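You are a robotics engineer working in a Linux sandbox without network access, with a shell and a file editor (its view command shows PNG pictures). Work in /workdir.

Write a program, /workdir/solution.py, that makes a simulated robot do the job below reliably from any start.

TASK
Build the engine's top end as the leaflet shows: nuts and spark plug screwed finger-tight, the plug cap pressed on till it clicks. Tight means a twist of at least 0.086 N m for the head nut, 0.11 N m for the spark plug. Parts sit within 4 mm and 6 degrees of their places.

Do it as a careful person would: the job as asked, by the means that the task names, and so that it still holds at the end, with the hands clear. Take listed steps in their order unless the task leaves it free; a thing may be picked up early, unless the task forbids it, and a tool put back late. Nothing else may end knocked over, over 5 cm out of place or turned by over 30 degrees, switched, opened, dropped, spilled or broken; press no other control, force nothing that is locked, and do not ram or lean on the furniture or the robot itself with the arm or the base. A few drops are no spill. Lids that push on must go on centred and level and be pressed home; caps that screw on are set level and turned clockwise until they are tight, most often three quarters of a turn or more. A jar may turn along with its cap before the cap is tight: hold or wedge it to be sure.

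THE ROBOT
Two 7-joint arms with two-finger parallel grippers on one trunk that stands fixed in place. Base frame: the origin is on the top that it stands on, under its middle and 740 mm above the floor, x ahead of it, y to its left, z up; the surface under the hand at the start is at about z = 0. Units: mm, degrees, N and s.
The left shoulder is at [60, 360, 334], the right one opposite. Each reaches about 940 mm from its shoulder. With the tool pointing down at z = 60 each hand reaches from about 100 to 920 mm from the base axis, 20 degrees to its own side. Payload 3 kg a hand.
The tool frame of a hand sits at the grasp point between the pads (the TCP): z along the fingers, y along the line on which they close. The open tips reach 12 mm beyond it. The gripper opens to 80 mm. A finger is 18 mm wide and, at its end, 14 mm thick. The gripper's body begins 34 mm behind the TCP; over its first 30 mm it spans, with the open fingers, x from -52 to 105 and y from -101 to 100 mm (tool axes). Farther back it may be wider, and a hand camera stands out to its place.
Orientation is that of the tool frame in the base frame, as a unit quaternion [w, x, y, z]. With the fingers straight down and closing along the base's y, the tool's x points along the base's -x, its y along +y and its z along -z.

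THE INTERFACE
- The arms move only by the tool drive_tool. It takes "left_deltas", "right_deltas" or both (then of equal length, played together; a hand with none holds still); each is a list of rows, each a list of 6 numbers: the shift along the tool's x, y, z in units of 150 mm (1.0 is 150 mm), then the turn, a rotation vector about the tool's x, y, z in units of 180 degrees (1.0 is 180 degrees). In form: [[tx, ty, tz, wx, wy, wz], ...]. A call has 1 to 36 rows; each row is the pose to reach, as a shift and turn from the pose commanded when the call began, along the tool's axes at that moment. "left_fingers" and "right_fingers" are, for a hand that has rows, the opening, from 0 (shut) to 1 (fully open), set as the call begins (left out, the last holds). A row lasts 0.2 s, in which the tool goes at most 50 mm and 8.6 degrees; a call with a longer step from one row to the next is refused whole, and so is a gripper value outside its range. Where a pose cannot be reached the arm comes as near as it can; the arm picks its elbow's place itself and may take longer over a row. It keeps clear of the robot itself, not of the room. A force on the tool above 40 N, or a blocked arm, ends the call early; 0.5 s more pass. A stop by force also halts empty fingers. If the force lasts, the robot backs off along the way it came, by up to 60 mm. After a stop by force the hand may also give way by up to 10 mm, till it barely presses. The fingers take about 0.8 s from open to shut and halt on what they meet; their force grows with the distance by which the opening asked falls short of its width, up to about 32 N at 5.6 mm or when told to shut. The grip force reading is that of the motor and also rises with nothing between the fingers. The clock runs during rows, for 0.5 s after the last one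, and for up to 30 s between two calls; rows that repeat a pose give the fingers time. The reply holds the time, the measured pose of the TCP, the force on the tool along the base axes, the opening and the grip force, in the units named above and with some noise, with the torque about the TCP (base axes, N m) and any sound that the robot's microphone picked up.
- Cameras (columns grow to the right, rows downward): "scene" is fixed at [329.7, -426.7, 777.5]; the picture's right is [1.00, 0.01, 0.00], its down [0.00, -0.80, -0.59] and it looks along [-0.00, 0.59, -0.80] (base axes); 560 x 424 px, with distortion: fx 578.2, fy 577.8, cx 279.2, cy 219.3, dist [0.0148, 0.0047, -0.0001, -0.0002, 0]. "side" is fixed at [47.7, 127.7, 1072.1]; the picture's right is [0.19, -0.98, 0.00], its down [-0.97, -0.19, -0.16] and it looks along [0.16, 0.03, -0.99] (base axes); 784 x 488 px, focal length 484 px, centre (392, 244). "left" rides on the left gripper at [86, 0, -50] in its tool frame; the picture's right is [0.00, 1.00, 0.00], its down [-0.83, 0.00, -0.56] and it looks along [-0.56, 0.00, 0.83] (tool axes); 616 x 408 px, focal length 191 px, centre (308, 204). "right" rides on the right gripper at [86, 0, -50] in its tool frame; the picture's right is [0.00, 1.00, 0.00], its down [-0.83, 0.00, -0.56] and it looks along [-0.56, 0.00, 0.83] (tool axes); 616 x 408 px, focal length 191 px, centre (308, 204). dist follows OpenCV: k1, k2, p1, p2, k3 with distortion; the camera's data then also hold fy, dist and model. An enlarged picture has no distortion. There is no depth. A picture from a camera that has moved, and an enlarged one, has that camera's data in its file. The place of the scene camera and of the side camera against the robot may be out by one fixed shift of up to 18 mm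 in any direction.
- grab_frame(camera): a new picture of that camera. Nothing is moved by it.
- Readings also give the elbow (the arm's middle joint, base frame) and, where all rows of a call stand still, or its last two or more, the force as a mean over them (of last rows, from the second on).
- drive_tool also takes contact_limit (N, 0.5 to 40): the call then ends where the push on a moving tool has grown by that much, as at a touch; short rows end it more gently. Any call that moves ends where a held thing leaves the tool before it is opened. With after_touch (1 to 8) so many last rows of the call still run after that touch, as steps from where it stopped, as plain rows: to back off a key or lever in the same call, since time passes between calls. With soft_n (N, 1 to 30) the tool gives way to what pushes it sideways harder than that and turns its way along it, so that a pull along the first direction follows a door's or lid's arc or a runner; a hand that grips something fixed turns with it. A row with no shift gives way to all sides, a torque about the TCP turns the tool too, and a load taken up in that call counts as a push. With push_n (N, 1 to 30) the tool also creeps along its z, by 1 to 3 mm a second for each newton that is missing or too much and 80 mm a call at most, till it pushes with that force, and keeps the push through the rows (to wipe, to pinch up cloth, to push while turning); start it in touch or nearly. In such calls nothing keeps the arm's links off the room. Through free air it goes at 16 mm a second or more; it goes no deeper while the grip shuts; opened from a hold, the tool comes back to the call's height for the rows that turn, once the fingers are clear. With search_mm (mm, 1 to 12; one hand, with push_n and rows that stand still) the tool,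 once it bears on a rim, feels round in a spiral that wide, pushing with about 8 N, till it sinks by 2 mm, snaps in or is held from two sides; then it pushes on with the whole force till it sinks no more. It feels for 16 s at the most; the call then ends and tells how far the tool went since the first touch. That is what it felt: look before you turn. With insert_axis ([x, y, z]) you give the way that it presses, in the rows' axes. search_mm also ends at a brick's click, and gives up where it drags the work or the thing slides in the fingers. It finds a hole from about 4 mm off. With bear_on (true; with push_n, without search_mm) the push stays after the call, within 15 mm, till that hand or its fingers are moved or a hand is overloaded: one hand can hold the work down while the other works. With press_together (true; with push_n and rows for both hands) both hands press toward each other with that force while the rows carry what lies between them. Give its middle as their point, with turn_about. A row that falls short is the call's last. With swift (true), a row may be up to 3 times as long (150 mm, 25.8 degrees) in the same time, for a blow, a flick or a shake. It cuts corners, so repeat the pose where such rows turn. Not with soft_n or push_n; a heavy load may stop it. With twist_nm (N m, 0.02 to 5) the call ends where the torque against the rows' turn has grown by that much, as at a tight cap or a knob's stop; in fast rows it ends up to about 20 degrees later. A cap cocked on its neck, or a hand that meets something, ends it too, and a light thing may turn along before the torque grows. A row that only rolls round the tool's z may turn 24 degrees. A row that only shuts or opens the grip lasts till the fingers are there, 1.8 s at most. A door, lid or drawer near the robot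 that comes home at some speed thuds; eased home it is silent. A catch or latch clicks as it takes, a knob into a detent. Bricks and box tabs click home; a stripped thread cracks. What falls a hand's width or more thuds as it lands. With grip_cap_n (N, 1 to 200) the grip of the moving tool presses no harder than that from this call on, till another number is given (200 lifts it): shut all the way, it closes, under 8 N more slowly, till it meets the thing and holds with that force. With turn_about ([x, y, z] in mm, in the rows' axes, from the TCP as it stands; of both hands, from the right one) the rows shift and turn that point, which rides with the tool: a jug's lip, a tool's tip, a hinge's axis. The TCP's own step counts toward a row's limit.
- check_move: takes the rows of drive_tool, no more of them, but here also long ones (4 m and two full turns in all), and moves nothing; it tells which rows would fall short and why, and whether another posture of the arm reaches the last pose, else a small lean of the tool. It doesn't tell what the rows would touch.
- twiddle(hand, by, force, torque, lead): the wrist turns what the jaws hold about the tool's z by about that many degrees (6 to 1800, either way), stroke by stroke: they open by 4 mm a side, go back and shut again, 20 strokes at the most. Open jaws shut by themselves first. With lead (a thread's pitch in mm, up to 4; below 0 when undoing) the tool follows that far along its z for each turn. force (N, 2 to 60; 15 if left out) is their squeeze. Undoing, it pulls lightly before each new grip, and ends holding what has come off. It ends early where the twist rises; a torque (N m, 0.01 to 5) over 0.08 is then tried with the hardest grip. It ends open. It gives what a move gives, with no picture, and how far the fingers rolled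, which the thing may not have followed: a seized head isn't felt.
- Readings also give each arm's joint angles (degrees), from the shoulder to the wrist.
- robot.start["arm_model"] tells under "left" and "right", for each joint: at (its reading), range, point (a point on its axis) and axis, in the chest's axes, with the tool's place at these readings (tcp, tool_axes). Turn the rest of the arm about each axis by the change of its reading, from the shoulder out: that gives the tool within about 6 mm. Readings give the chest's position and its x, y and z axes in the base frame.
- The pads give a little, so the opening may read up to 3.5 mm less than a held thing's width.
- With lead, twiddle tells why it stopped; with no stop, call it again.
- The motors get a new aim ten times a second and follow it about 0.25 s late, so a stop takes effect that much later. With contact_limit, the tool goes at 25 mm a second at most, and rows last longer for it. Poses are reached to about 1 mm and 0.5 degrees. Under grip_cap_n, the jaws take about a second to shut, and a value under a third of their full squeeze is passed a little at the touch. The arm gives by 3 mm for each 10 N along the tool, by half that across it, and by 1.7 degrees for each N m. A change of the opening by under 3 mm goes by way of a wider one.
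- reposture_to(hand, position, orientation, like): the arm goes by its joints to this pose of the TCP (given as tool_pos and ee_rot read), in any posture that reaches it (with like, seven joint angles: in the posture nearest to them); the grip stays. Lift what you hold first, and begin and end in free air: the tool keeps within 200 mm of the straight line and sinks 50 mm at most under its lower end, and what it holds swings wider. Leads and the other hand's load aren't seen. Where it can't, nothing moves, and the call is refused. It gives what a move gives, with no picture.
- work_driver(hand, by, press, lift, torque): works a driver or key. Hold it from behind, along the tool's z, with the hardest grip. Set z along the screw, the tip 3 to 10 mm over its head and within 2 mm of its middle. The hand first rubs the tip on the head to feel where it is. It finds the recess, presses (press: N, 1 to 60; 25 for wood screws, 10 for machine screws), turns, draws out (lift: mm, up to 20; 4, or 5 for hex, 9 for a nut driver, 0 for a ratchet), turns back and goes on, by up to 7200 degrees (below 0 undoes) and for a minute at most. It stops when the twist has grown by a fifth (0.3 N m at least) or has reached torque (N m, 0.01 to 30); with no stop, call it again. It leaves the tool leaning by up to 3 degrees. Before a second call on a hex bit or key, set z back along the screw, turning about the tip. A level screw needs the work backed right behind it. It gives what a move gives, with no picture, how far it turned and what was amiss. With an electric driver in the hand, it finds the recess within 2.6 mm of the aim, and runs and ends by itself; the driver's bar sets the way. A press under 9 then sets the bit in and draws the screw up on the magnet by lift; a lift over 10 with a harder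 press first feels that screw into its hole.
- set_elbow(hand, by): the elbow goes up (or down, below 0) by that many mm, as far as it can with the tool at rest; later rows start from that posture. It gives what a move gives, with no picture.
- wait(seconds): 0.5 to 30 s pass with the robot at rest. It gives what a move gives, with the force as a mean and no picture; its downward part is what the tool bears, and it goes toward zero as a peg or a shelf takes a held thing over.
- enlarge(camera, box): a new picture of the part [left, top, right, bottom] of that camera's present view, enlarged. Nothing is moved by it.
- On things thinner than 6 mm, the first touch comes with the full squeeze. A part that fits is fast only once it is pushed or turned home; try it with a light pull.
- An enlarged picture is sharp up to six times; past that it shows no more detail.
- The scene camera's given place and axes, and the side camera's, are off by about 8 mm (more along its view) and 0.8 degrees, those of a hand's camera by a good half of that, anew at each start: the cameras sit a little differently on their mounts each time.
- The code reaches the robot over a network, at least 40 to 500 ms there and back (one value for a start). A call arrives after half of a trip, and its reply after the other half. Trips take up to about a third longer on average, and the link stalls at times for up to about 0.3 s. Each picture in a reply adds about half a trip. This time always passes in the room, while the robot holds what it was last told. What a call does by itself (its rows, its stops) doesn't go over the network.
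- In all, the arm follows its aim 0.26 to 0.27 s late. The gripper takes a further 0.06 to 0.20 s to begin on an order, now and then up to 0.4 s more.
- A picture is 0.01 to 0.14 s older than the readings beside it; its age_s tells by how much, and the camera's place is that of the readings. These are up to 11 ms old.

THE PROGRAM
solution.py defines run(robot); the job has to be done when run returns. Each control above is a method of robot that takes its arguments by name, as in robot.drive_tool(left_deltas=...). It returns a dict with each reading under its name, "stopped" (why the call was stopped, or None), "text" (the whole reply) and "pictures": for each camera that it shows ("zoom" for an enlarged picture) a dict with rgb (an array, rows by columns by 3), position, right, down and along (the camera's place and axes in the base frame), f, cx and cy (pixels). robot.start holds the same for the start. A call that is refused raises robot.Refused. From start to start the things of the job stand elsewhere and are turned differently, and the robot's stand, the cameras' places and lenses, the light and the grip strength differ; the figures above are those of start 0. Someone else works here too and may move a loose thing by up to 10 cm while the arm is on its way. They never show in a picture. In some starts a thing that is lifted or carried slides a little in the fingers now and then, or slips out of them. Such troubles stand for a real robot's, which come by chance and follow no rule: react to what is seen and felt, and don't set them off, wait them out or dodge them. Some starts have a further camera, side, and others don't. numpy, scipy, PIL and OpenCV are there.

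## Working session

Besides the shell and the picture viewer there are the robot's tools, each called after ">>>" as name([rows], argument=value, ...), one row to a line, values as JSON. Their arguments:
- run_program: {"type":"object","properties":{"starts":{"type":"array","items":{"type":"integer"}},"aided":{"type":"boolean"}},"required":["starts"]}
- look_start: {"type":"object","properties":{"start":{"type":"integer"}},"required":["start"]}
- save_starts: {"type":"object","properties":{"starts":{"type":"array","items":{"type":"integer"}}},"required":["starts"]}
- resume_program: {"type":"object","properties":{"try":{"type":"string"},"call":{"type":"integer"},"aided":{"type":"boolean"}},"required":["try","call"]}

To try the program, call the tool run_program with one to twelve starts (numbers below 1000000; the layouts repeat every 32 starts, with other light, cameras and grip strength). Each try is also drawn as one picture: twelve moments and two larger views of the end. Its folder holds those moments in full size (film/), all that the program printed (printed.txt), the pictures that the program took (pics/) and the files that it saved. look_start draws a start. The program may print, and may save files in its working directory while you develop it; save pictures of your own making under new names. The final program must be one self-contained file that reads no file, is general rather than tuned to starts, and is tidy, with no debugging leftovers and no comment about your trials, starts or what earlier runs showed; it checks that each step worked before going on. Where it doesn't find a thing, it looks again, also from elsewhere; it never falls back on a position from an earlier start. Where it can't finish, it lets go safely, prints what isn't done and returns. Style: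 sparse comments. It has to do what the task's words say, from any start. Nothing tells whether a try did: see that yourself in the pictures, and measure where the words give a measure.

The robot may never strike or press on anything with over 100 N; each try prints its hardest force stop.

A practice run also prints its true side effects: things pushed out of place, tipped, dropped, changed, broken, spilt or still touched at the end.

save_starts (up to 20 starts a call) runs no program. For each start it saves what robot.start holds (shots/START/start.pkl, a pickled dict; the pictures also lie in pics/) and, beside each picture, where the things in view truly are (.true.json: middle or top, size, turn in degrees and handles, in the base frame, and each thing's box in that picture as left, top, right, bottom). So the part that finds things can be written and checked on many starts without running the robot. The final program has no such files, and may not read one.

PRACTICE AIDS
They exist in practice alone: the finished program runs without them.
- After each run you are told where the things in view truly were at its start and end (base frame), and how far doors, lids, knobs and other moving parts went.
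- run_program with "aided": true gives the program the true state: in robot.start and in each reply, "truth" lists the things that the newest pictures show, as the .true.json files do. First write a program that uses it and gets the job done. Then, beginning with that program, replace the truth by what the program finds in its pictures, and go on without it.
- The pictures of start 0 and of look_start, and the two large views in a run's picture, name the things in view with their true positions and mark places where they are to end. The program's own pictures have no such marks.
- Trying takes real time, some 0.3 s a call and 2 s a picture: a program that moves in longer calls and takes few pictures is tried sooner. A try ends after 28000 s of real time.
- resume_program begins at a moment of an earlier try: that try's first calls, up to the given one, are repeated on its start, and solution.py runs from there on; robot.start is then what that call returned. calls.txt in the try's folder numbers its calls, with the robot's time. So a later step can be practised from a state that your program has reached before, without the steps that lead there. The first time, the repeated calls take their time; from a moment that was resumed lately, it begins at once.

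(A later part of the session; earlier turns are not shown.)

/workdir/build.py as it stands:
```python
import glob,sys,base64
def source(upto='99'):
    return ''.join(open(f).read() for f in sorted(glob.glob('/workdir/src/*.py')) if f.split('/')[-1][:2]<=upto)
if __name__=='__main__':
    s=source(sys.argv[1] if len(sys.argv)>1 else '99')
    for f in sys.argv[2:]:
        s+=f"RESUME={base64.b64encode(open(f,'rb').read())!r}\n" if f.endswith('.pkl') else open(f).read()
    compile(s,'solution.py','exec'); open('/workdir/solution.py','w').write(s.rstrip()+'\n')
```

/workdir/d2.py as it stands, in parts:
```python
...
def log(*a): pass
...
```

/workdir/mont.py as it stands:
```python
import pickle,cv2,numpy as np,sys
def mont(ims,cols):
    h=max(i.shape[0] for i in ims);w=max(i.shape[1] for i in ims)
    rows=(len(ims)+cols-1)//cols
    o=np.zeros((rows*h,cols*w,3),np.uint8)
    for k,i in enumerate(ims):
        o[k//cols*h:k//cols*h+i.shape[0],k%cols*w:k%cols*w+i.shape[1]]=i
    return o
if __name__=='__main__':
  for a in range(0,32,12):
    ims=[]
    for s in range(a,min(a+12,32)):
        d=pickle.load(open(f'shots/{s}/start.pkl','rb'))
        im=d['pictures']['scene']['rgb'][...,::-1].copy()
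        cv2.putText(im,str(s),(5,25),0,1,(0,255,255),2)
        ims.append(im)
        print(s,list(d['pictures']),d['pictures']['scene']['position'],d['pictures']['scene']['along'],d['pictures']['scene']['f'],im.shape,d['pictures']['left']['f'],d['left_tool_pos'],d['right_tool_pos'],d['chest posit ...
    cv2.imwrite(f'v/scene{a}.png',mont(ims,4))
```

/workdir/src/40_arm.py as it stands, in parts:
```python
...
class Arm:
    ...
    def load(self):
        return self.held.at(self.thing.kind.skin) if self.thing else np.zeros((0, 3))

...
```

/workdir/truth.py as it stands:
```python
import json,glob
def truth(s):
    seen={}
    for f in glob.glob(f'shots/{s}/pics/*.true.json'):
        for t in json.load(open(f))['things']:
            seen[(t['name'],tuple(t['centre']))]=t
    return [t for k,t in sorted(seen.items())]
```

```bash
cd /workdir; cat > an2.py <<'EOF'
import pickle,numpy as np,sys
np.set_printoptions(precision=2,suppress=True,linewidth=250)
R=pickle.load(open('runs/025_start7/R.pkl','rb'))
for (s,n),v in R.items():
    v=np.array(v)
    print(s,n,'mean',v[:,:6].mean(0),'sd',v[:,:6].std(0),'dt',np.diff(v[:,-1]).mean().round(2))
for n in ('zero','z1.1','x.2','rz.1'):
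    print(n);print(np.array(R['right',n])[:,:13])
EOF
python3 an2.py
```

```text
left zero mean [ 0.55  0.24  0.6   0.08  0.13 -0.28] sd [0.02 0.05 0.   0.04 0.01 0.  ] dt 0.84
left z1.1 mean [-0.19  0.09 -0.12  0.05  0.13 -0.28] sd [0.34 0.12 0.28 0.06 0.02 0.  ] dt 0.84
left z-1.1 mean [-0.24  0.16  0.23  0.08  0.13 -0.28] sd [0.22 0.32 0.34 0.03 0.01 0.  ] dt 0.84
left z.3 mean [ 0.18  0.33 -0.1   0.09  0.13 -0.28] sd [0.48 0.11 0.39 0.02 0.   0.  ] dt 0.84
left x.2 mean [-0.38  0.3  -0.02  0.09  0.13 -0.28] sd [0.3  0.16 0.27 0.   0.   0.  ] dt 0.84
left x-.2 mean [-0.18 -0.03 -0.11  0.09  0.13 -0.28] sd [0.34 0.23 0.12 0.   0.   0.  ] dt 0.84
left y.2 mean [-0.21  0.27 -0.02  0.09  0.13 -0.28] sd [0.4  0.3  0.13 0.   0.   0.  ] dt 0.84
left y-.2 mean [-0.39  0.52 -0.26  0.06  0.13 -0.28] sd [0.51 0.3  0.44 0.05 0.01 0.  ] dt 0.84
left rz.1 mean [-0.1   0.08 -0.26  0.09  0.13 -0.01] sd [0.14 0.13 0.46 0.   0.   0.14] dt 0.83
left rx.1 mean [-0.24  0.12 -0.57 -0.11  0.11 -0.23] sd [0.02 0.07 0.36 0.15 0.02 0.  ] dt 0.83
left z5 mean [ 0.01  0.36  0.03  0.15  0.07 -0.23] sd [0.28 0.1  0.19 0.   0.   0.  ] dt 1.64
left z5hold mean [-0.14 -0.12 -0.16  0.15  0.07 -0.23] sd [0.33 0.47 0.48 0.   0.   0.  ] dt 2.44
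left z5cl mean [-0.21  0.07  0.06  0.15  0.07 -0.23] sd [0.28 0.12 0.28 0.   0.   0.  ] dt 1.63
left dither mean [-0.29  0.07 -0.14  0.15  0.07 -0.23] sd [0.35 0.32 0.34 0.   0.   0.  ] dt 3.04
left rand mean [-0.33  0.28 -0.09  0.07  0.08 -0.23] sd [0.26 0.62 0.49 0.05 0.05 0.  ] dt 0.84
left zero2 mean [ 0.08  0.58  0.43  0.04  0.06 -0.23] sd [0. 0. 0. 0. 0. 0.] dt 1.65
left wait mean [ 0.08  0.58  0.43  0.04  0.06 -0.23] sd [0. 0. 0. 0. 0. 0.] dt 1.63
right zero mean [-0.66 -0.54 -0.46 -0.06 -0.22  0.13] sd [0.   0.   0.05 0.   0.   0.  ] dt 0.86
right z1.1 mean [-0.01  0.07  0.29 -0.06 -0.22  0.13] sd [0.33 0.26 0.44 0.   0.   0.  ] dt 0.84
right z-1.1 mean [ 0.32  0.05 -0.03 -0.05 -0.22  0.13] sd [0.17 0.28 0.21 0.02 0.01 0.  ] dt 0.84
right z.3 mean [ 0.18  0.03  0.17 -0.05 -0.22  0.13] sd [0.35 0.39 0.42 0.02 0.01 0.  ] dt 0.85
right x.2 mean [-0.44 -0.21  0.12 -0.06 -0.22  0.13] sd [0.33 0.38 0.3  0.   0.   0.  ] dt 0.84
right x-.2 mean [-0.07  0.47 -0.11 -0.05 -0.22  0.13] sd [0.42 0.24 0.57 0.03 0.01 0.  ] dt 0.85
right y.2 mean [ 0.13  0.14 -0.01 -0.04 -0.23  0.13] sd [0.46 0.39 0.4  0.04 0.01 0.  ] dt 0.84
right y-.2 mean [-0.21  0.02  0.1  -0.06 -0.22  0.13] sd [0.46 0.32 0.13 0.   0.   0.  ] dt 0.84
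right rz.1 mean [ 0.24  0.02  0.53 -0.05 -0.22 -0.09] sd [0.22 0.17 0.06 0.03 0.01 0.14] dt 0.84
right rx.1 mean [-0.71 -0.55  0.59 -0.12 -0.05  0.1 ] sd [0.31 0.16 0.08 0.13 0.18 0.  ] dt 0.84
right z5 mean [0.11 0.05 0.2  0.12 0.17 0.1 ] sd [0.17 0.39 0.37 0.   0.   0.  ] dt 1.64
right z5hold mean [-0.24  0.03  0.03  0.12  0.17  0.1 ] sd [0.35 0.25 0.31 0.   0.   0.  ] dt 2.44
right z5cl mean [-0.2  -0.19  0.09  0.12  0.17  0.1 ] sd [0.37 0.29 0.57 0.   0.   0.  ] dt 1.63
right dither mean [0.23 0.07 0.2  0.12 0.17 0.1 ] sd [0.38 0.41 0.43 0.   0.   0.  ] dt 3.04
right rand mean [-0.3  -0.38 -0.08  0.12  0.17  0.1 ] sd [0.3  0.39 0.4  0.   0.   0.  ] dt 0.85
right zero2 mean [-0.43 -0.4   0.4   0.12  0.17  0.1 ] sd [0. 0. 0. 0. 0. 0.] dt 1.65
right wait mean [-0.43 -0.4   0.4   0.12  0.17  0.1 ] sd [0. 0. 0. 0. 0. 0.] dt 1.6
zero
[[ -0.66  -0.54  -0.5   -0.06  -0.22   0.13  25.2  -34.3   16.1  143.1    9.3   70.3   65.5 ]
 [ -0.66  -0.54  -0.4   -0.06  -0.22   0.13  25.2  -34.3   16.1  143.1    9.3   70.3   65.5 ]
 [ -0.66  -0.54  -0.4   -0.06  -0.22   0.13  25.2  -34.3   16.1  143.1    9.3   70.3   65.5 ]
 [ -0.66  -0.54  -0.5   -0.06  -0.22   0.13  25.2  -34.3   16.1  143.1    9.3   70.3   65.5 ]
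 [ -0.66  -0.54  -0.5   -0.06  -0.22   0.13  25.2  -34.3   16.1  143.1    9.3   70.3   65.5 ]
 [ -0.66  -0.54  -0.5   -0.06  -0.22   0.13  25.2  -34.3   16.1  143.1    9.3   70.3   65.5 ]
 [ -0.66  -0.54  -0.4   -0.06  -0.22   0.13  25.2  -34.3   16.1  143.1    9.3   70.3   65.5 ]
 [ -0.66  -0.54  -0.5   -0.06  -0.22   0.13  25.2  -34.3   16.1  143.1    9.3   70.3   65.5 ]]
z1.1
[[ -0.56  -0.37  -0.4   -0.06  -0.22   0.13  25.2  -34.2   16.1  143.3    9.3   70.1   65.5 ]
 [ -0.47  -0.42  -0.4   -0.06  -0.22   0.13  25.2  -34.2   16.1  143.4    9.4   70.    65.5 ]
 [ -0.7   -0.41  -0.4   -0.06  -0.22   0.13  25.2  -34.2   16.1  143.5    9.4   69.8   65.5 ]
 [  0.55   0.15  -0.3   -0.06  -0.22   0.13  25.2  -34.1   16.3  143.6    9.4   69.6   65.6 ]
 [  0.06   0.31  -0.1   -0.06  -0.22   0.13  25.2  -34.    16.3  143.8    9.5   69.4   65.6 ]
 [  0.2    0.35   1.    -0.06  -0.22   0.13  25.2  -34.    16.4  144.     9.5   69.1   65.5 ]
 [  0.29   0.3    0.7   -0.06  -0.22   0.13  25.2  -33.9   16.4  144.2    9.5   68.9   65.5 ]
 [  0.32   0.16   0.7   -0.06  -0.22   0.13  25.2  -33.9   16.4  144.3    9.5   68.7   65.5 ]
 [  0.32   0.16  -0.4   -0.06  -0.22   0.13  25.2  -33.9   16.4  144.3    9.5   68.8   65.5 ]
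 [ -0.09   0.05   0.4   -0.06  -0.22   0.13  25.2  -33.9   16.4  144.5    9.5   68.5   65.5 ]
 [ -0.09   0.05   0.3   -0.06  -0.22   0.13  25.2  -33.8   16.4  144.7    9.6   68.3   65.5 ]
 [ -0.14  -0.04   0.7   -0.06  -0.22   0.13  25.2  -33.8   16.5  144.8    9.6   68.1   65.5 ]
 [ -0.14  -0.04   0.6   -0.06  -0.22   0.13  25.2  -33.7   16.5  145.     9.6   67.9   65.5 ]
 [ -0.14  -0.04   0.7   -0.06  -0.22   0.13  25.2  -33.7   16.5  145.1    9.6   67.8   65.5 ]
 [ -0.14  -0.04   0.4   -0.06  -0.22   0.13  25.2  -33.7   16.6  145.2    9.6   67.6   65.5 ]
 [ -0.19  -0.12   0.4   -0.06  -0.22   0.13  25.2  -33.6   16.6  145.4    9.7   67.4   65.5 ]
 [ -0.22   0.01   0.4   -0.06  -0.22   0.13  25.2  -33.6   16.6  145.5    9.7   67.3   65.5 ]
 [  0.34   0.38   0.4   -0.06  -0.22   0.13  25.2  -33.5   16.7  145.6    9.7   67.    65.5 ]
 [  0.44   0.56   0.6   -0.06  -0.22   0.13  25.2  -33.4   16.7  145.7    9.7   66.9   65.5 ]
 [  0.06   0.31   0.5   -0.06  -0.22   0.13  25.2  -33.4   16.8  145.8    9.7   66.7   65.5 ]]
x.2
[[  0.17  -0.56  -0.2   -0.06  -0.22   0.13  25.1  -34.2   16.4  144.     9.6   69.4   65.5 ]
 [ -0.03  -0.56  -0.1   -0.06  -0.22   0.13  25.1  -34.2   16.5  144.     9.6   69.4   65.5 ]
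 [ -0.23  -0.56  -0.1   -0.06  -0.22   0.13  25.1  -34.2   16.5  144.     9.6   69.4   65.5 ]
 [ -0.43  -0.56  -0.1   -0.06  -0.22   0.13  25.1  -34.2   16.5  144.     9.6   69.4   65.5 ]
 [ -0.37  -0.71   1.1   -0.06  -0.22   0.13  25.1  -34.2   16.5  144.1    9.6   69.2   65.5 ]
 [ -0.64  -0.44  -0.1   -0.06  -0.22   0.13  25.1  -34.2   16.5  144.     9.6   69.4   65.5 ]
 [  0.04   0.09   0.1   -0.06  -0.22   0.13  25.1  -34.1   16.6  143.9    9.6   69.4   65.6 ]
 [ -0.3    0.06   0.1   -0.06  -0.22   0.13  25.1  -34.1   16.6  143.9    9.6   69.4   65.6 ]
 [ -0.5    0.06   0.1   -0.06  -0.22   0.13  25.1  -34.1   16.6  143.9    9.6   69.4   65.6 ]
 [ -0.7    0.06   0.1   -0.06  -0.22   0.13  25.1  -34.1   16.6  143.9    9.6   69.4   65.6 ]
 [ -0.43  -0.33   0.1   -0.06  -0.22   0.13  25.1  -34.3   16.6  144.     9.7   69.4   65.6 ]
 [ -0.85  -0.32   0.1   -0.06  -0.22   0.13  25.1  -34.2   16.6  144.     9.7   69.4   65.6 ]
 [ -1.05  -0.32   0.1   -0.06  -0.22   0.13  25.1  -34.2   16.6  144.     9.7   69.4   65.6 ]
 [ -0.53   0.54   0.3   -0.06  -0.22   0.13  25.1  -34.2   16.7  143.9    9.7   69.4   65.7 ]
 [ -0.78   0.45   0.3   -0.06  -0.22   0.13  25.1  -34.2   16.7  143.9    9.7   69.4   65.7 ]]
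rz.1
[[  0.22  -0.01   0.5   -0.06  -0.22   0.03  25.   -34.1   16.5  143.9    9.6   69.3   65.4 ]
 [  0.22  -0.01   0.5   -0.06  -0.22  -0.07  25.   -34.1   16.5  143.9    9.6   69.3   65.4 ]
 [  0.22  -0.01   0.5   -0.06  -0.22  -0.17  25.   -34.1   16.5  143.9    9.6   69.3   65.4 ]
 [  0.22  -0.01   0.5   -0.06  -0.22  -0.27  25.   -34.1   16.5  143.9    9.6   69.3   65.4 ]
 [  0.14   0.04   0.5   -0.06  -0.22   0.1   24.8  -34.1   16.6  143.9    9.7   69.3   65.9 ]
 [  0.89   0.52   0.4   -0.06  -0.22   0.    24.9  -34.1   16.7  143.9    9.7   69.3   66.  ]
 [  0.09  -0.05   0.6   -0.06  -0.22  -0.1   24.8  -34.1   16.6  143.9    9.7   69.3   65.9 ]
 [  0.17  -0.1    0.6   -0.06  -0.22  -0.2   24.8  -34.1   16.6  143.9    9.7   69.3   65.9 ]
 [  0.17  -0.1    0.6   -0.06  -0.22  -0.3   24.8  -34.1   16.6  143.9    9.7   69.3   65.9 ]
 [  0.09  -0.05   0.6    0.05  -0.25   0.1   24.7  -34.2   16.7  143.9    9.7   69.3   66.3 ]]
```

```bash
cd /workdir; cat > an2.py <<'EOF'
import pickle,numpy as np,sys
np.set_printoptions(precision=2,suppress=True,linewidth=250)
R=pickle.load(open('runs/025_start7/R.pkl','rb'))
for s in ('right','left'):
  P=np.vstack([np.array(v)[:,13:16] for (ss,n),v in R.items() if ss==s])
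  U=np.unique(P,axis=0);U=U[np.argsort(U[:,2])]
  print(s,len(P),len(U))
  print(' '.join(f'({a:.1f},{b:.1f},{c:.1f})' for a,b,c in U-P[0]))
EOF
python3 an2.py
```

```text
right 209 155
(-0.2,1.1,-23.0) (-0.4,1.5,-22.0) (-0.5,1.3,-21.8) (-0.4,1.3,-20.7) (-0.5,1.1,-20.3) (-0.1,0.7,-19.6) (-0.6,1.1,-19.2) (-0.2,0.6,-18.5) (-0.6,1.3,-17.9) (-0.2,0.7,-17.4) (-0.4,0.8,-17.2) (-0.3,1.2,-16.9) (-0.3,1.0,-16.8) (-0.7,0.2,-16.6) (-0.2,0.7,-16.6) (-0.2,0.8,-16.5) (0.1,-0.1,-16.0) (-0.4,1.2,-16.0) (-0.2,0.6,-15.9) (-0.2,0.7,-15.4) (-0.4,1.4,-14.8) (-0.2,0.7,-14.4) (-0.6,1.3,-13.7) (-0.2,0.8,-12.9) (0.0,0.7,-12.8) (-0.4,1.2,-12.8) (-0.1,1.0,-12.0) (-0.3,0.9,-12.0) (-0.2,0.8,-11.9) (-0.9,0.0,-11.9) (0.2,0.3,-11.8) (-0.7,1.3,-11.6) (0.2,0.0,-11.6) (-0.2,0.8,-11.6) (-0.3,0.7,-11.5) (-0.5,1.0,-11.5) (-0.8,0.7,-11.3) (-0.2,1.0,-11.1) (0.0,0.7,-10.9) (-0.6,1.4,-10.6) (-0.5,1.1,-10.0) (-0.4,0.5,-9.1) (-0.4,1.2,-8.9) (-0.6,0.6,-8.2) (-0.3,1.2,-8.1) (-1.2,0.5,-7.6) (-0.4,1.5,-7.4) (-0.4,0.8,-7.2) (-0.1,-0.1,-7.2) (-0.2,0.0,-7.2) (-0.3,0.7,-7.1) (-0.7,0.0,-7.1) (-0.2,-0.1,-7.1) (-0.1,-0.1,-7.1) (-0.5,0.8,-7.1) (-0.4,0.8,-7.1) (0.7,-0.1,-7.1) (-0.5,0.9,-7.0) (-0.4,0.9,-7.0) (-0.2,0.1,-7.0) (-0.1,0.0,-7.0) (-0.1,0.8,-7.0) (-1.8,4.8,-7.0) (-1.9,8.5,-7.0) (0.3,1.1,-7.0) (-1.9,8.6,-7.0) (0.7,-0.1,-7.0) (0.2,1.1,-6.9) (-0.4,1.0,-6.9) (-0.3,3.0,-6.9) (-0.8,1.7,-6.9) (-0.8,1.9,-6.9) (0.0,2.3,-6.8) (-0.5,4.1,-6.8) (-2.0,2.3,-6.8) (-1.0,3.4,-6.8) (-0.5,0.7,-6.8) (-0.8,0.4,-6.8) (-2.0,2.4,-6.8) (-0.3,3.9,-6.8) (0.1,5.6,-6.8) (0.5,4.2,-6.7) (-2.0,2.4,-6.7) (0.6,3.1,-6.7) (0.4,1.0,-6.6) (0.1,0.9,-6.6) (0.4,4.7,-6.6) (0.5,4.2,-6.6) (-1.4,1.5,-6.6) (-1.5,1.6,-6.6) (-2.0,1.4,-6.6) (-0.2,0.8,-6.6) (-1.8,2.1,-6.6) (-1.8,1.3,-6.6) (-0.4,1.0,-6.6) (0.1,0.1,-6.6) (1.3,2.4,-6.6) (2.6,5.1,-6.6) (0.6,3.3,-6.5) (-0.5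,1.4,-6.5) (-0.4,1.6,-6.5) (-1.4,1.4,-6.5) (1.3,2.5,-6.5) (2.0,2.5,-6.5) (0.7,3.5,-6.5) (1.3,2.4,-6.5) (0.5,2.8,-6.4) (0.8,3.5,-6.4) (-0.9,0.5,-6.4) (0.9,3.5,-6.4) (-1.0,0.7,-6.4) (-0.9,0.5,-6.3) (-1.2,0.7,-6.3) (0.0,1.0,-6.3) (-0.1,1.0,-6.2) (-1.1,1.6,-6.2) (0.0,2.0,-6.1) (-1.5,6.8,-6.1) (-0.3,1.1,-6.0) (1.0,2.2,-6.0) (0.1,2.1,-6.0) (-0.1,6.5,-6.0) (-0.4,0.7,-6.0) (-0.2,1.1,-5.9) (-1.6,4.3,-5.9) (-0.6,0.6,-5.9) (1.4,5.8,-5.9) (-0.2,6.3,-5.9) (1.5,4.4,-5.8) (-0.8,1.6,-5.8) (-0.8,1.7,-5.7) (-1.6,1.4,-5.6) (-1.2,0.6,-5.2) (-0.7,1.2,-4.6) (-0.7,0.6,-4.5) (-0.8,0.9,-4.4) (-0.9,0.9,-4.3) (-0.8,0.9,-4.3) (0.0,1.2,-4.2) (0.0,1.1,-4.2) (-0.6,0.7,-3.4) (0.1,0.1,-3.4) (0.0,1.0,-3.2) (0.0,1.0,-3.1) (-0.9,0.8,-2.5) (-0.1,1.1,-2.3) (-0.1,0.2,-2.3) (-0.1,1.1,-2.2) (-0.6,0.8,-1.3) (0.0,0.2,-1.2) (0.0,0.8,-0.9) (-0.6,0.8,-0.8) (-0.6,0.8,-0.7) (0.0,0.0,-0.1) (0.0,0.0,0.0)
left 209 151
(1.8,0.2,-21.5) (1.0,0.0,-20.3) (0.8,0.1,-20.0) (0.7,0.0,-19.3) (1.0,0.0,-18.8) (0.7,-0.1,-18.2) (0.8,0.2,-17.7) (0.8,0.0,-16.8) (0.8,0.1,-16.7) (0.8,-0.1,-15.9) (0.8,0.0,-15.7) (0.9,0.4,-15.6) (0.9,0.2,-15.6) (1.1,0.2,-15.5) (0.8,-0.3,-15.2) (0.6,0.4,-15.1) (1.0,0.2,-15.1) (0.7,-0.2,-14.9) (0.8,0.2,-14.7) (0.7,0.0,-13.8) (0.7,0.3,-13.5) (0.3,1.1,-12.7) (0.7,0.1,-12.5) (0.9,0.0,-11.8) (0.7,0.2,-11.4) (0.8,0.1,-11.0) (0.3,0.0,-10.7) (0.8,0.0,-10.7) (0.4,0.2,-10.7) (0.5,0.3,-10.6) (0.9,0.1,-10.5) (0.3,0.1,-10.4) (0.4,0.1,-10.4) (0.8,0.3,-10.4) (0.7,0.3,-10.3) (0.5,0.2,-10.2) (1.4,0.5,-10.2) (0.5,0.1,-9.9) (0.7,0.0,-9.4) (0.5,-0.3,-9.4) (0.7,0.1,-9.0) (0.6,0.1,-8.6) (0.7,0.1,-8.5) (0.7,0.1,-8.0) (0.9,0.2,-7.0) (0.9,0.1,-6.4) (1.1,-0.5,-6.1) (0.4,5.6,-6.0) (0.7,5.0,-6.0) (0.7,0.0,-6.0) (1.8,6.1,-6.0) (2.2,4.6,-5.9) (0.7,0.3,-5.9) (2.2,4.7,-5.9) (0.8,-0.1,-5.8) (-0.7,2.5,-5.8) (0.8,0.1,-5.8) (2.3,2.7,-5.7) (0.5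,0.3,-5.7) (-0.3,-0.1,-5.7) (2.6,3.8,-5.7) (0.4,1.9,-5.6) (0.3,2.8,-5.6) (0.4,0.3,-5.6) (-0.3,2.1,-5.6) (0.9,0.0,-5.6) (0.7,3.1,-5.6) (-0.3,-0.1,-5.6) (0.2,2.7,-5.6) (1.5,1.3,-5.6) (1.4,0.1,-5.6) (-0.8,2.5,-5.6) (0.6,3.1,-5.5) (0.7,2.7,-5.5) (0.3,-0.2,-5.5) (0.8,0.5,-5.5) (0.6,0.3,-5.5) (0.2,2.7,-5.5) (0.0,2.8,-5.5) (-0.3,2.1,-5.5) (4.1,2.1,-5.5) (0.2,2.8,-5.5) (0.7,0.9,-5.4) (1.2,0.2,-5.4) (0.6,0.9,-5.4) (0.6,2.6,-5.4) (0.3,-0.2,-5.4) (0.3,-0.3,-5.4) (0.9,3.1,-5.4) (1.0,-0.4,-5.3) (0.4,1.4,-5.3) (1.0,0.4,-5.3) (0.0,0.0,-5.3) (0.0,1.2,-5.3) (0.6,0.9,-5.3) (0.7,1.0,-5.3) (1.1,3.2,-5.3) (2.0,3.6,-5.3) (0.1,1.1,-5.2) (-1.9,-0.9,-5.2) (-0.9,-0.7,-5.2) (-0.9,0.0,-5.2) (-1.0,-0.7,-5.2) (-0.9,2.5,-5.2) (0.6,0.0,-5.2) (-2.0,-0.4,-5.1) (0.0,0.4,-5.1) (-1.9,-0.9,-5.1) (2.1,3.9,-5.0) (1.0,-1.0,-5.0) (0.8,0.1,-5.0) (0.6,0.5,-5.0) (0.5,0.1,-4.9) (0.8,0.2,-4.8) (-1.0,-0.2,-4.8) (0.5,0.1,-4.8) (0.8,1.8,-4.8) (1.0,1.0,-4.8) (1.6,5.7,-4.8) (0.8,0.3,-4.7) (0.8,0.1,-4.7) (0.8,1.8,-4.7) (0.8,0.2,-4.7) (-0.1,0.6,-4.6) (1.3,2.2,-4.6) (1.1,0.3,-4.5) (-0.4,-0.1,-4.5) (0.5,2.1,-4.4) (3.1,1.8,-4.3) (0.4,0.6,-4.0) (-0.5,-0.1,-3.5) (0.9,0.3,-3.5) (0.3,0.4,-3.4) (0.4,0.4,-3.4) (0.5,0.4,-2.9) (0.6,0.4,-2.5) (0.5,0.4,-2.5) (0.2,0.1,-2.1) (0.1,0.0,-2.1) (1.4,0.7,-1.5) (0.2,0.1,-1.2) (0.1,0.1,-1.1) (0.2,0.1,-1.1) (0.7,0.2,-1.1) (0.9,0.4,-0.7) (1.0,0.5,-0.6) (-0.1,0.3,-0.2) (0.0,0.0,0.0) (0.0,0.1,0.0) (0.9,0.6,0.3) (1.0,0.6,0.3)
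```

```bash
cd /workdir; for s in 2 3 21 26; do echo "== $s"; grep -n -B3 -A3 "blocked (" runs/024_start$s/log.txt | cut -c1-260 | head -16; done; ls runs/024_start2 runs/024_start2/film
```

```text
== 2
218-[1031 1276s p63] in hand [-0.34 -0.82  0.11 -0.62  0.68 -0.36] 1.26 12.70
219-[1031 1276s p63] host [ 0.09  0.69 -0.14] 0.69 [  0.63  -0.53 169.  ]
220-[1040 1284s p63] lowered 0 0.37 [0. 0. 0.] [ 0.6  -1.39 -0.  ] [-5.03  0.25  3.51]
221:[1041 1292s p63] twiddle 191.00 the arm was blocked (forearm on something outside); the commanded pose is now the measured one 198.16 [ 23.14 -24.28 215.21] [-0.7  2.7  1.8]
222:[1042 1307s p63] twiddle 134.00 the arm was blocked (forearm on something outside); the commanded pose is now the measured one 197.27 [ 22.92 -18.28 214.31] [-0.4 -0.6  2.2]
223-[1043 1366s p63] twiddle 900.00 None 194.47 [ 22.73 -22.58 211.51] [ 0.2 -0.3  0. ]
224-[1043 1366s p63] TROUBLE the nut does not come tight
225:[1044 1367s p63] NOTE reposture_to stopped (left hand): the arm was blocked (forearm on something outside); the commanded pose is now the measured one []
226:[1044 1367s p63] FAILED the left arm was stopped: stopped (left hand): the arm was blocked (forearm on something outside); the commanded pose is now the measured one
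227-[1044 1367s p63] truth [('ad nut', -23.0, 23.0, 203.0, -19.0, 0), ('ad nut', 23.0, -22.0, 206.0, -90.0, 0), ('ad nut', -83.0, -386.0, 10.0, 16.0, 0), ('ad nut', -158.0, -102.0, 10.0, 130.0, 0)]
228-[1044 1367s p63] Traceback (most recent call last):
229-  File "solution.py", line 1801, in run
--
251-    ~~~~~~~~~~^^^^^^^^^
252-  File "solution.py", line 396, in travel
253-    raise Failed(f"the {self.side} arm was stopped: {reply['stopped']}")
== 3
295-[1420 1659s p75] in hand [-0.55  0.83 -0.15  0.39  0.97 -0.32] 1.23 12.60
296-[1420 1659s p75] host [ 0.09 -0.03  0.01] 0.64 [  0.41   0.36 169.  ]
297-[1430 1668s p75] lowered 0 0.37 [0. 0. 0.] [ 0.59  0.09 -0.  ] [-1.63  1.23  5.57]
298:[1431 1675s p75] twiddle 106.00 the arm was blocked (forearm on something outside); the commanded pose is now the measured one 198.77 [-23.19  22.43 215.85] [-2.  -2.2 -0.1]
299:[1432 1690s p75] twiddle 155.00 the arm was blocked (forearm on something outside); the commanded pose is now the measured one 197.76 [-23.3   23.03 214.85] [-0.3  0.1  1. ]
300:[1433 1694s p75] twiddle 1.00 the arm was blocked (forearm on something outside); the commanded pose is now the measured one 197.76 [-23.3   22.93 214.85] [-0.9 -1.4  0.8]
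301-[1433 1694s p75] TROUBLE the nut does not come tight
302-[1434 1696s p75] NOTE reposture_to stopped (left hand): the force on the tool passed its limit at 43 N (the readings are from after the stop); the commanded pose is now the measured one []
303-[1434 1696s p75] FAILED the left arm was stopped: stopped (left hand): the force on the tool passed its limit at 43 N (the readings are from after the stop); the commanded pose is now the measured one
== 21
293-[1317 1628s p67] in hand [ 0.94  0.02  2.99  0.28  0.69 -0.78] 1.07 12.80
294-[1321 1632s p67] lowered 0 0.61 [0. 0. 0.] [-1.02 -1.1  -0.  ] [-1.81  0.    5.4 ]
295-[1322 1639s p67] twiddle 181.00 the arm was blocked; the commanded pose is now the measured one 198.96 [-22.62 -23.07 218.44] [-0.8 -0.5 -0.5]
296:[1323 1643s p67] twiddle 0.00 the arm was blocked (forearm on something outside); the commanded pose is now the measured one 198.96 [-22.72 -23.07 218.44] [1.9 3.2 1.9]
297:[1324 1646s p67] twiddle 0.00 the arm was blocked (forearm on something outside); the commanded pose is now the measured one 198.96 [-22.62 -23.07 218.44] [1.6 2.1 3.3]
298-[1324 1646s p67] TROUBLE the nut does not come tight
299-[1325 1648s p67] NOTE reposture_to stopped (left hand): the force on the tool passed its limit at 50 N (the readings are from after the stop); the commanded pose is now the measured one []
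300-[1325 1648s p67] FAILED the left arm was stopped: stopped (left hand): the force on the tool passed its limit at 50 N (the readings are from after the stop); the commanded pose is now the measured one
== 26
287-[1261 1799s p79] map [ 0.   -2.25] [ 0.21 -1.38] 2.31 [-1.64  1.29  2.67]
288-[1263 1800s p80] in hand [ 1.39 -0.01  3.56  0.4   1.72 -0.8 ] 1.01 12.40
289-[1266 1803s p80] lowered 0 0.99 [0. 0. 0.] [-1.52 -0.91 -0.  ] [-3.95  1.33  3.76]
290:[1267 1811s p80] twiddle 180.00 the arm was blocked (forearm on something outside); the commanded pose is now the measured one 198.72 [-23.98 -23.43 218.48] [-0.5 -0.1  1.6]
291:[1268 1814s p80] twiddle 0.00 the arm was blocked (forearm on something outside); the commanded pose is now the measured one 198.71 [-23.98 -23.43 218.48] [-0.3 -0.9  1. ]
292:[1269 1817s p80] twiddle 0.00 the arm was blocked (forearm on something outside); the commanded pose is now the measured one 198.71 [-23.98 -23.43 218.48] [ 0.7 -0.5  2.6]
293-[1269 1817s p80] TROUBLE the nut does not come tight
294-[1270 1819s p80] NOTE reposture_to stopped (left hand): the force on the tool passed its limit at 40 N (the readings are from after the stop); the commanded pose is now the measured one []
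295-[1270 1819s p80] FAILED the left arm was stopped: stopped (left hand): the force on the tool passed its limit at 40 N (the readings are from after the stop); the commanded pose is now the measured one
runs/024_start2:
calls.txt
ck_1012_8.pkl
ck_216_1.pkl
ck_35_0.pkl
ck_414_2.pkl
ck_572_3.pkl
ck_620_4.pkl
ck_731_5.pkl
ck_784_6.pkl
ck_838_7.pkl
film
film.png
log.pkl
log.txt
pics
printed.txt
solution.py
trace.txt

runs/024_start2/film:
00_0s.png
01_46s.png
02_86s.png
03_137s.png
04_212s.png
05_325s.png
06_449s.png
07_615s.png
08_762s.png
09_939s.png
10_1151s.png
11_1367s.png
```

```bash
cd /workdir; for s in 2 3 7 17 21 23 24 25 26; do echo "== $s"; grep -E "left the tool|slipped|moved " runs/024_start$s/log.txt | cut -c1-160 | head; grep -E "=====" runs/024_start$s/log.txt | awk '{print $2,$(NF-2),$NF}' | tr '\n' ';'; echo; done
```

```text
== 2
[590 600s p30] REFUSED reposture_to was refused: it found no way there; nothing moved {'position': array([451.91, 246.58, 179.96]), 'like': array([-15.07, -12.2
[640 681s p35] NOTE drive_tool stopped in row 5 (right hand): the held thing left the tool; the commanded pose is now the measured one ['stopped in row 5 (right
[640 681s p35] TROUBLE the barrel slipped out of the fingers
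[736 806s p43] moved False 0.00
56s 95 13;244s 294 24;426s 480 27;574s 640 31;652s 705 37;798s 850 46;864s 911 54;943s 996 59;1248s 1319 62;
== 3
[924 1005s p42] REFUSED reposture_to was refused: it found no way there; nothing moved {'position': array([448.67, 335.62, 138.54]), 'like': array([-18.88,  -3.
[1321 1490s p65] TROUBLE the nut slipped out of the fingers
57s 91 15;218s 262 19;828s 918 37;968s 1046 45;1043s 1114 51;1141s 1210 56;1216s 1276 62;1293s 1356 66;
== 7
[56 91s p13] REFUSED reposture_to was refused: it found no way there; nothing moved {'position': array([336.95, 225.14, 462.88]), 'like': array([109.02,  -3.36,
[457 514s p29] REFUSED reposture_to was refused: it found no way there; nothing moved {'position': array([452.75, 247.36, 180.91]), 'like': array([-15.  , -12.3
[1069 1665s p65] REFUSED reposture_to was refused: it found no way there; nothing moved {'position': array([386.39,  66.92, 183.74]), 'like': array([ 21.31,  11
[1072 1672s p65] REFUSED reposture_to was refused: it found no way there; nothing moved {'position': array([343.05, 207.44, 272.89]), 'like': array([  36.81,   
60s 90 13;223s 268 23;388s 427 29;471s 507 36;568s 589 42;680s 717 45;754s 784 51;815s 850 56;1158s 1213 63;1357s 1408 67;1643s 1705 70;1861s 1959 76;2224s 2593 84;
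== 17
[486 507s p29] REFUSED reposture_to was refused: it found no way there; nothing moved {'position': array([477.19, 441.65, 221.98]), 'like': array([-39.83,  -9.8
[660 756s p44] moved False 0.00
[689 806s p49] moved True 7.93
50s 83 14;243s 291 24;410s 480 27;480s 550 31;553s 615 36;650s 700 39;
== 21
[460 469s p29] REFUSED reposture_to was refused: it found no way there; nothing moved {'position': array([452.66, 247.62, 179.88]), 'like': array([-15.51, -12.2
[1152 1170s p57] NOTE drive_tool stopped in row 1 (right hand): the held thing left the tool; the commanded pose is now the measured one ['stopped in row 1 (rig
[1152 1170s p57] TROUBLE the nut slipped out of the fingers
61s 92 13;204s 241 18;369s 421 23;440s 497 29;520s 570 34;816s 1128 40;871s 1181 45;959s 1272 50;1343s 1659 58;1519s 1842 61;
== 23
[1031 1514s p98] REFUSED reposture_to was refused: it found no way there; nothing moved {'position': array([151.27, 389.79, 358.17]), 'like': array([ -8.34, -87
65s 92 13;248s 288 19;538s 571 23;646s 687 29;1577s 1760 461;1691s 1876 465;
== 24
[497 679s p31] REFUSED reposture_to was refused: it found no way there; nothing moved {'position': array([448.41, 336.85, 138.76]), 'like': array([-19.63,  -3.3
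[1276 2042s p108] NOTE drive_tool stopped in row 1 (right hand): the held thing left the tool; the commanded pose is now the measured one ['stopped in row 1 (ri
[1276 2042s p108] TROUBLE the nut slipped out of the fingers
71s 100 14;284s 311 23;554s 628 54;648s 706 60;1346s 1473 351;1464s 1612 357;1524s 1668 362;1600s 1757 367;1910s 2090 370;2228s 2512 375;2938s 3571 442;
== 25
[462 516s p29] REFUSED reposture_to was refused: it found no way there; nothing moved {'position': array([452.89, 247.37, 180.54]), 'like': array([-15.49, -12.4
[464 525s p29] NOTE drive_tool stopped in row 18 (left hand): the held thing left the tool; the commanded pose is now the measured one ['heard: thud', 'stopped 
[464 525s p29] TROUBLE the base gasket slipped out of the fingers
58s 97 13;221s 282 20;419s 527 25;485s 584 31;
== 26
[591 617s p32] REFUSED reposture_to was refused: it found no way there; nothing moved {'position': array([353.57,  54.26, 172.91]), 'like': array([  94.82,    9
[593 619s p32] REFUSED reposture_to was refused: it found no way there; nothing moved {'position': array([412.4 , 134.98, 258.73]), 'like': array([ 80.94,   9.1
[759 826s p42] REFUSED reposture_to was refused: it found no way there; nothing moved {'position': array([506.88, 431.26, 241.41]), 'like': array([-37.11,  -9.0
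[761 829s p42] REFUSED reposture_to was refused: it found no way there; nothing moved {'position': array([476.  , 170.15, 190.83]), 'like': array([-25.03,  -6.5
53s 92 13;286s 341 27;706s 809 42;793s 890 51;875s 958 56;958s 1027 59;1024s 1088 66;1093s 1167 71;1505s 1595 119;1712s 1802 123;
```

View /workdir/runs/024_start2/film.png

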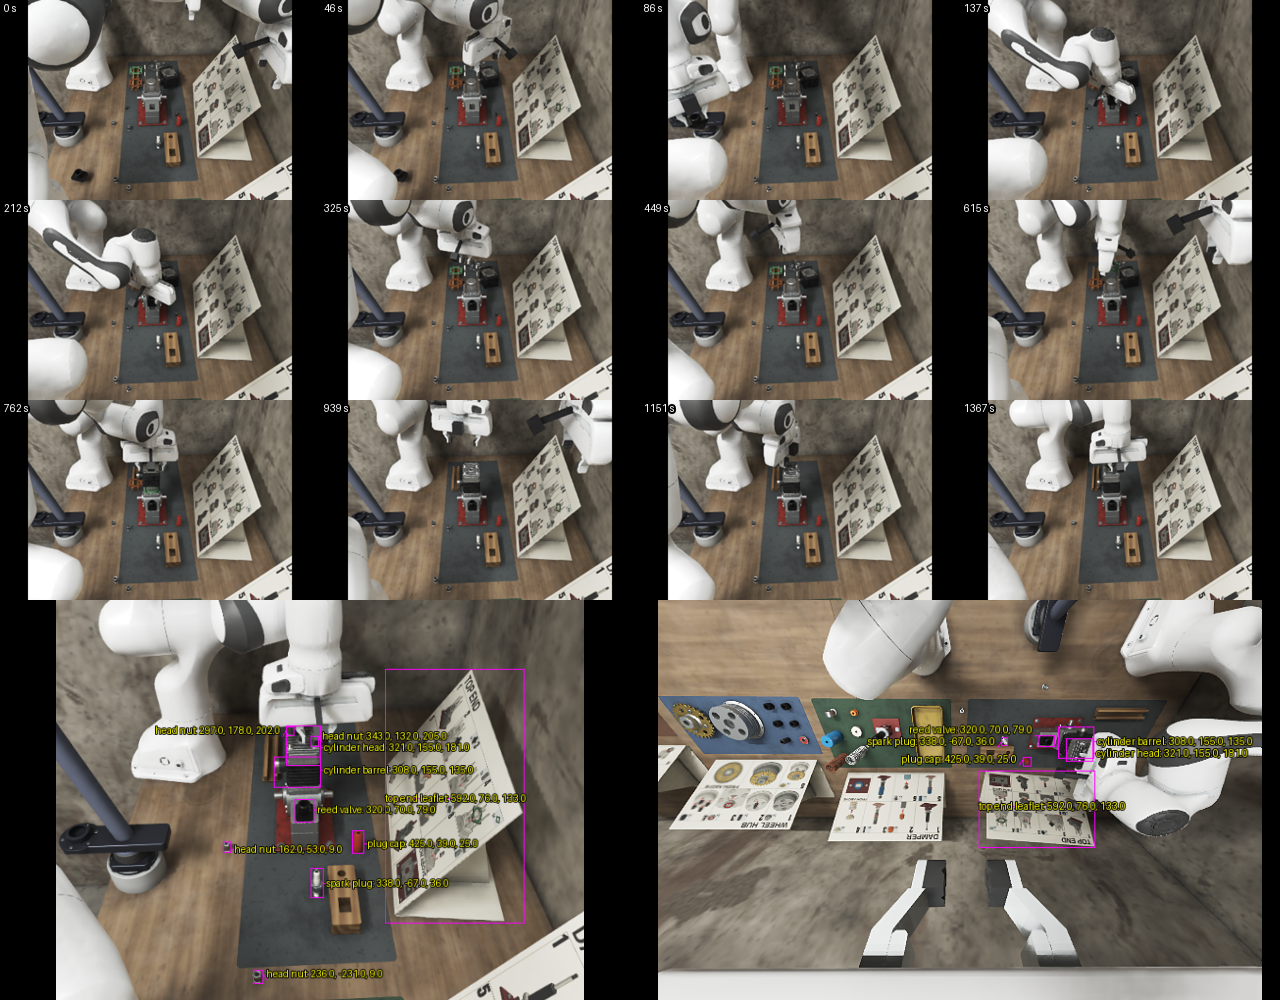

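```bash
cd /workdir; cat d2.py; python3 - <<'EOF'
import pickle,numpy as np
np.set_printoptions(precision=1,suppress=True,linewidth=200)
for s in (2,3,21,26,7):
    L=pickle.load(open(f'runs/024_start{s}/log.pkl','rb'))
    for r in L:
        if r['tag']=='nut' and r['tools'][r['hand']=='right'][2]<14: print(s,r['call'],r['hand'],r['q'][0],r['q'][1])
EOF
```

```text
import pickle,time,glob,sys
from build import source
from mont import mont
from dev import hcat,vcat
def log(*a): pass
def note(*a): pass
exec(source('99'))
def overlay(view,items,crop=None,size=400,flip=False):
    im=view.rgb[...,::-1].copy(); im=(255*(im/255.)**.8).astype('u1')
    x0=y0=0;s=1
    P=[view.project(pose.at(view.edges(sh,pose)[0])) for sh,pose in items]
    if crop and sum(map(len,P)):
        a=np.vstack(P);c=(a.min(0)+a.max(0))/2;h=np.ptp(a,axis=0).max()*crop/2+4
        x0,y0=c-h;s=size/(2*h)
        im=cv2.warpAffine(im,np.array([[s,0,-x0*s],[0,s,-y0*s]]),(size,size),flags=cv2.INTER_CUBIC)
    elif crop: im=cv2.resize(im,(size,size))
    for k,a in enumerate(P):
        for u in (a-(x0,y0))*s: cv2.circle(im,(int(u[0]*16),int(u[1]*16)),10,[(0,255,0),(255,0,255),(0,200,255)][k%3],-1,cv2.LINE_AA,4)
    return im[::-1,::-1].copy() if flip else im
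def label(im,t):
    cv2.putText(im,t,(3,14),0,.45,(0,0,0),3);cv2.putText(im,t,(3,14),0,.45,(0,255,255),1);return im
np.set_printoptions(precision=2,suppress=True,linewidth=170)
def tune(make,params,score,steps=(.8,.4,.2,.1)):
    p=dict(params);best=score(make(**p))
    for s in steps:
        for k in p:
            for d in (1,-1):
                for _ in range(6):
                    q=dict(p);q[k]=round(q[k]+d*s,2);v=score(make(**q))
                    if v<=best:break
                    p,best=q,v
    return p,best
def load(run):
    d=sorted(glob.glob(f'/workdir/runs/{run}*'))[0] if run else sorted(glob.glob('/workdir/runs/*'))[-1]
    out=[]
    for r in pickle.load(open(d+'/log.pkl','rb')):
        v=View.__new__(View);v.rgb=r['rgb'];v.f=r['f'];v.centre=r['centre'];v.given=Pose(*r['given']);v.pose=Pose(*r['pose']);v.fields={};v.rec=r
        v.screens=[block(s.within(Pose(p,R))) for p,R,w in r['tools'] for s in HAND[:2]+fingers(w)]
        out.append(v)
    return out
def shape_of(n): return KINDS[n].shape if n in KINDS else globals()[n]
def sheet(V,idx,cols=4,scale=.75,marks=True,name='v/a.png'):
    ims=[]
    for i in idx:
        v=V[i];im=overlay(v,[(shape_of(n),Pose(p,R)) for n,p,R in v.rec['items']] if marks else [],flip=True)
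        ims.append(label(cv2.resize(im,None,fx=scale,fy=scale,interpolation=cv2.INTER_AREA),f"{i} {v.rec['hand'][0]} {v.rec['t']:.0f}s {v.rec['tag']}"))
    cv2.imwrite(name,mont(ims,cols))
2 862 right [ 19.5 -45.1   0.2 100.1   0.1 124.9  19.8] [ 55.1  14.1  11.9 116.6  -4.3  49.8   9.4]
2 952 right [ 19.5 -45.1   0.2 100.1   0.1 124.9  19.8] [ 53.8  14.6  12.7 117.4  -4.9  47.5  10.2]
2 1002 right [ 19.5 -45.1   0.2 100.1   0.1 124.9  19.8] [ 53.1  14.   13.7 118.   -4.7  46.8   9.2]
2 1031 left [ 37.4 -22.7   1.7 159.8   0.9  43.    8.1] [ 40.5 -45.1  -0.2 100.   -0.2 124.9  40.2]
3 1137 right [ 38.1 -10.    1.7 110.    0.3  80.   39.7] [ 78.7  14.1 -12.8 116.8   4.1  49.4  93.3]
3 1238 right [ 38.1 -10.    1.7 110.    0.4  80.   39.7] [ 77.   14.7 -10.7 116.9   0.9  49.1  93.8]
3 1282 right [ 38.1 -10.    1.7 110.    0.3  80.   39.7] [ 76.4  13.6 -10.1 117.1  -0.3  49.3  94.4]
3 1420 left [   6.6  -43.1   36.3  169.1   30.7   52.3 -105.2] [ 59.3 -45.    0.3 100.    0.  125.   59.6]
21 937 right [ 19.5 -44.9   0.2  99.9   0.1 125.2  19.7] [  54.6   14.5   12.2  116.6   -4.1   49.5 -110.7]
21 1031 right [ 19.5 -44.9   0.2  99.9   0.1 125.2  19.7] [  52.2   15.1   14.5  116.7   -3.5   49.3 -110.2]
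21 1079 right [ 19.5 -44.9   0.2  99.9   0.1 125.2  19.7] [  50.7   14.7   15.9  116.6   -2.5   49.6 -110.9]
21 1127 right [ 19.5 -44.9   0.2  99.9   0.1 125.2  19.7] [  49.6   14.5   17.   116.4   -2.2   50.5 -111. ]
21 1190 right [ 19.4 -44.9   0.3  99.9   0.1 125.2  19.6] [  57.4   10.8    2.8  121.4   -0.7   48.1 -119.5]
21 1229 left [ 33.7 -31.   11.9 165.7   8.6  44.8   7.9] [  0.  -45.    0.1 100.   -0.1 125.1   0.1]
21 1317 left [ 33.8 -30.4  11.9 166.6   8.7  42.7   6.2] [  0.  -45.    0.1 100.   -0.1 125.1   0.1]
26 963 right [  0.  -10.   -0.1 110.    0.1  80.    0. ] [ 51.1  14.   15.7 117.3  -5.4  49.2  69.7]
26 1046 right [  0.  -10.   -0.1 110.    0.1  80.    0. ] [ 51.   14.8  15.8 117.6  -7.3  47.6  69.8]
26 1074 right [  0.  -10.   -0.1 110.    0.1  80.    0. ] [ 71.3   2.8  -0.7 119.8  -0.2  57.3  52.6]
26 1088 right [ -9.1 -46.3   0.3 155.6  10.8  99.   20.2] [ 41.   -6.6  20.3 121.7   2.6  94.3   0.2]
26 1116 right [  1.   -9.9  -1.  109.9  -0.1  80.1   0. ] [ 54.5  14.2  12.1 116.9  -4.2  49.3  69.3]
26 1152 left [  38.7  -23.2   -0.1  160.1    0.3   43.  -171.3] [ 59.1 -44.9   0.3  99.9   0.2 125.2  59.4]
26 1188 left [ 33.1 -30.5  12.  165.6   8.8  44.8   7.5] [ 58.8 -44.9   0.4  99.9   0.3 125.2  59.2]
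26 1263 left [ 33.3 -30.2  12.5 166.6   8.7  42.2   6.6] [ 58.8 -44.9   0.5  99.9   0.4 125.2  59.2]
7 678 right [ 19.8 -44.9   0.   99.9   0.2 125.2  20. ] [ 54.1  14.   12.6 117.2  -4.   49.1  69.3]
7 788 right [ 19.7 -44.9   0.   99.9   0.2 125.2  20. ] [ 54.2  14.4  12.9 117.9  -6.9  47.6  72.2]
7 838 right [ 19.7 -44.9   0.   99.9   0.2 125.2  20. ] [ 54.1  14.2  13.  117.8  -7.6  47.4  73.5]
7 892 right [ 19.7 -44.9   0.   99.9   0.2 125.2  19.9] [  55.4   10.8    4.8  121.9   -1.5   47.3 -119.1]
7 929 right [ 19.5 -44.9   0.   99.9   0.2 125.2  19.8] [ 59.4   7.4   4.7 126.1  -0.7  46.4  64.2]
7 1039 right [ 19.5 -44.9   0.   99.9   0.2 125.2  19.8] [ 58.    7.8   6.3 126.7  -2.7  44.7  66.2]
7 1077 right [ 19.4 -44.9   0.1  99.9   0.3 125.2  19.7] [  53.3   17.3    9.4  112.2   -3.9   50.9 -175.3]
```

```bash
cd /workdir; (python3 t.py $(seq 0 2 31) > m0.txt 2>&1 &) ; timeout 560 python3 t.py $(seq 1 2 31) > m1.txt 2>&1; sleep 5; sort -n m0.txt m1.txt | sed 's/\(reed v\|dowel\|base g\|barrel\|head g\|head\|nut\|spark \|plug c\):/ /g'
```

```text
    cell.things.remove(t)
    ~~~~~~~~~~~~~~~~~~^^^
  File "/workdir/t.py", line 27, in <module>
0  r  r  l **base gasket@[-75. 245.  18.]**  l70/35  r/28  r  r  l  r  r  r-10  r 24s
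Traceback (most recent call last):
ValueError: list.remove(x): x not in list
1  r  r-10 **dowel@[-21. 104.   0.]**  l-10/28  r  r/28  l/16  r  r  l **nut@[-74. -33.   0.]**  r  l 29s
2  l-10  r  r  l-10/28  r  r/28  l  r  l  r  l  r  r 15s
3  r  r-10  r-10  l-10/28  r10/24  r/28  r  r  r  l  r  r  r 18s
5  r  r  l  l-10/28  r  r/28 **head@[-41. 356.   0.]**  r  r  r-10 **nut@[145. -49.   0.]** **spark plug@[153. -50.  12.]**  r 27s
7  r  r30/3  l20  l-10/28  r  r/28  r  r  r  l  r  r  l 27s
9  l  r  l  l-10/28  r  r/28  l/16  r  r  r  l-20 **spark plug@[ 59. -30.   6.]**  r 28s
11  r  r **dowel@[-120.  -83.    0.]**  l10  l30/12  l10/2  l20  r  r  r  l  l-10  r 42s
13  r20  r **dowel@[-241. -121.    0.]**  l-10/28  r  r/28  l  r  l  r **nut@[   7. -149.    0.]**  r  r 33s
15  r  r-20  r  l-10/28  r  r/28  l  r  r  r  r **spark plug@[ 48. -42.   6.]**  r-10 37s
17  l  r  r  l-10/28  r  r/28  l  l  l  r-10  r-10  r  r 21s
19  l  l  l  l/2  l  l  l  l  l  l  l-10  l  l 18s
21  r  r  r  l-10/28  r  r/28  l  r  r  l  l-20  l  r 29s
23  r  r  r  l10/28  r  r/28  l-10/16  l  l  r  r  r  l 25s
25  r  l  l30/3  l-10/28  r  r/28  r  r  l  r  r  l  r 26s
27  r  r **dowel@[-71.  55.   0.]**  l-10/28  r/34  r/28  l  r  r  r  l  r-80/8  l 32s
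29  l  l-20 **dowel@[-103.  -46.    0.]**  l/2  VIA l50/35  l  l/16  l  l  l-10  l-20  l  l 32s
31  r  r10  r  l-10/28  r **head gasket@[-75. 145.  18.]**  l10  r  r  r **nut@[-113.   61.    0.]**  r-10  r 25s
```

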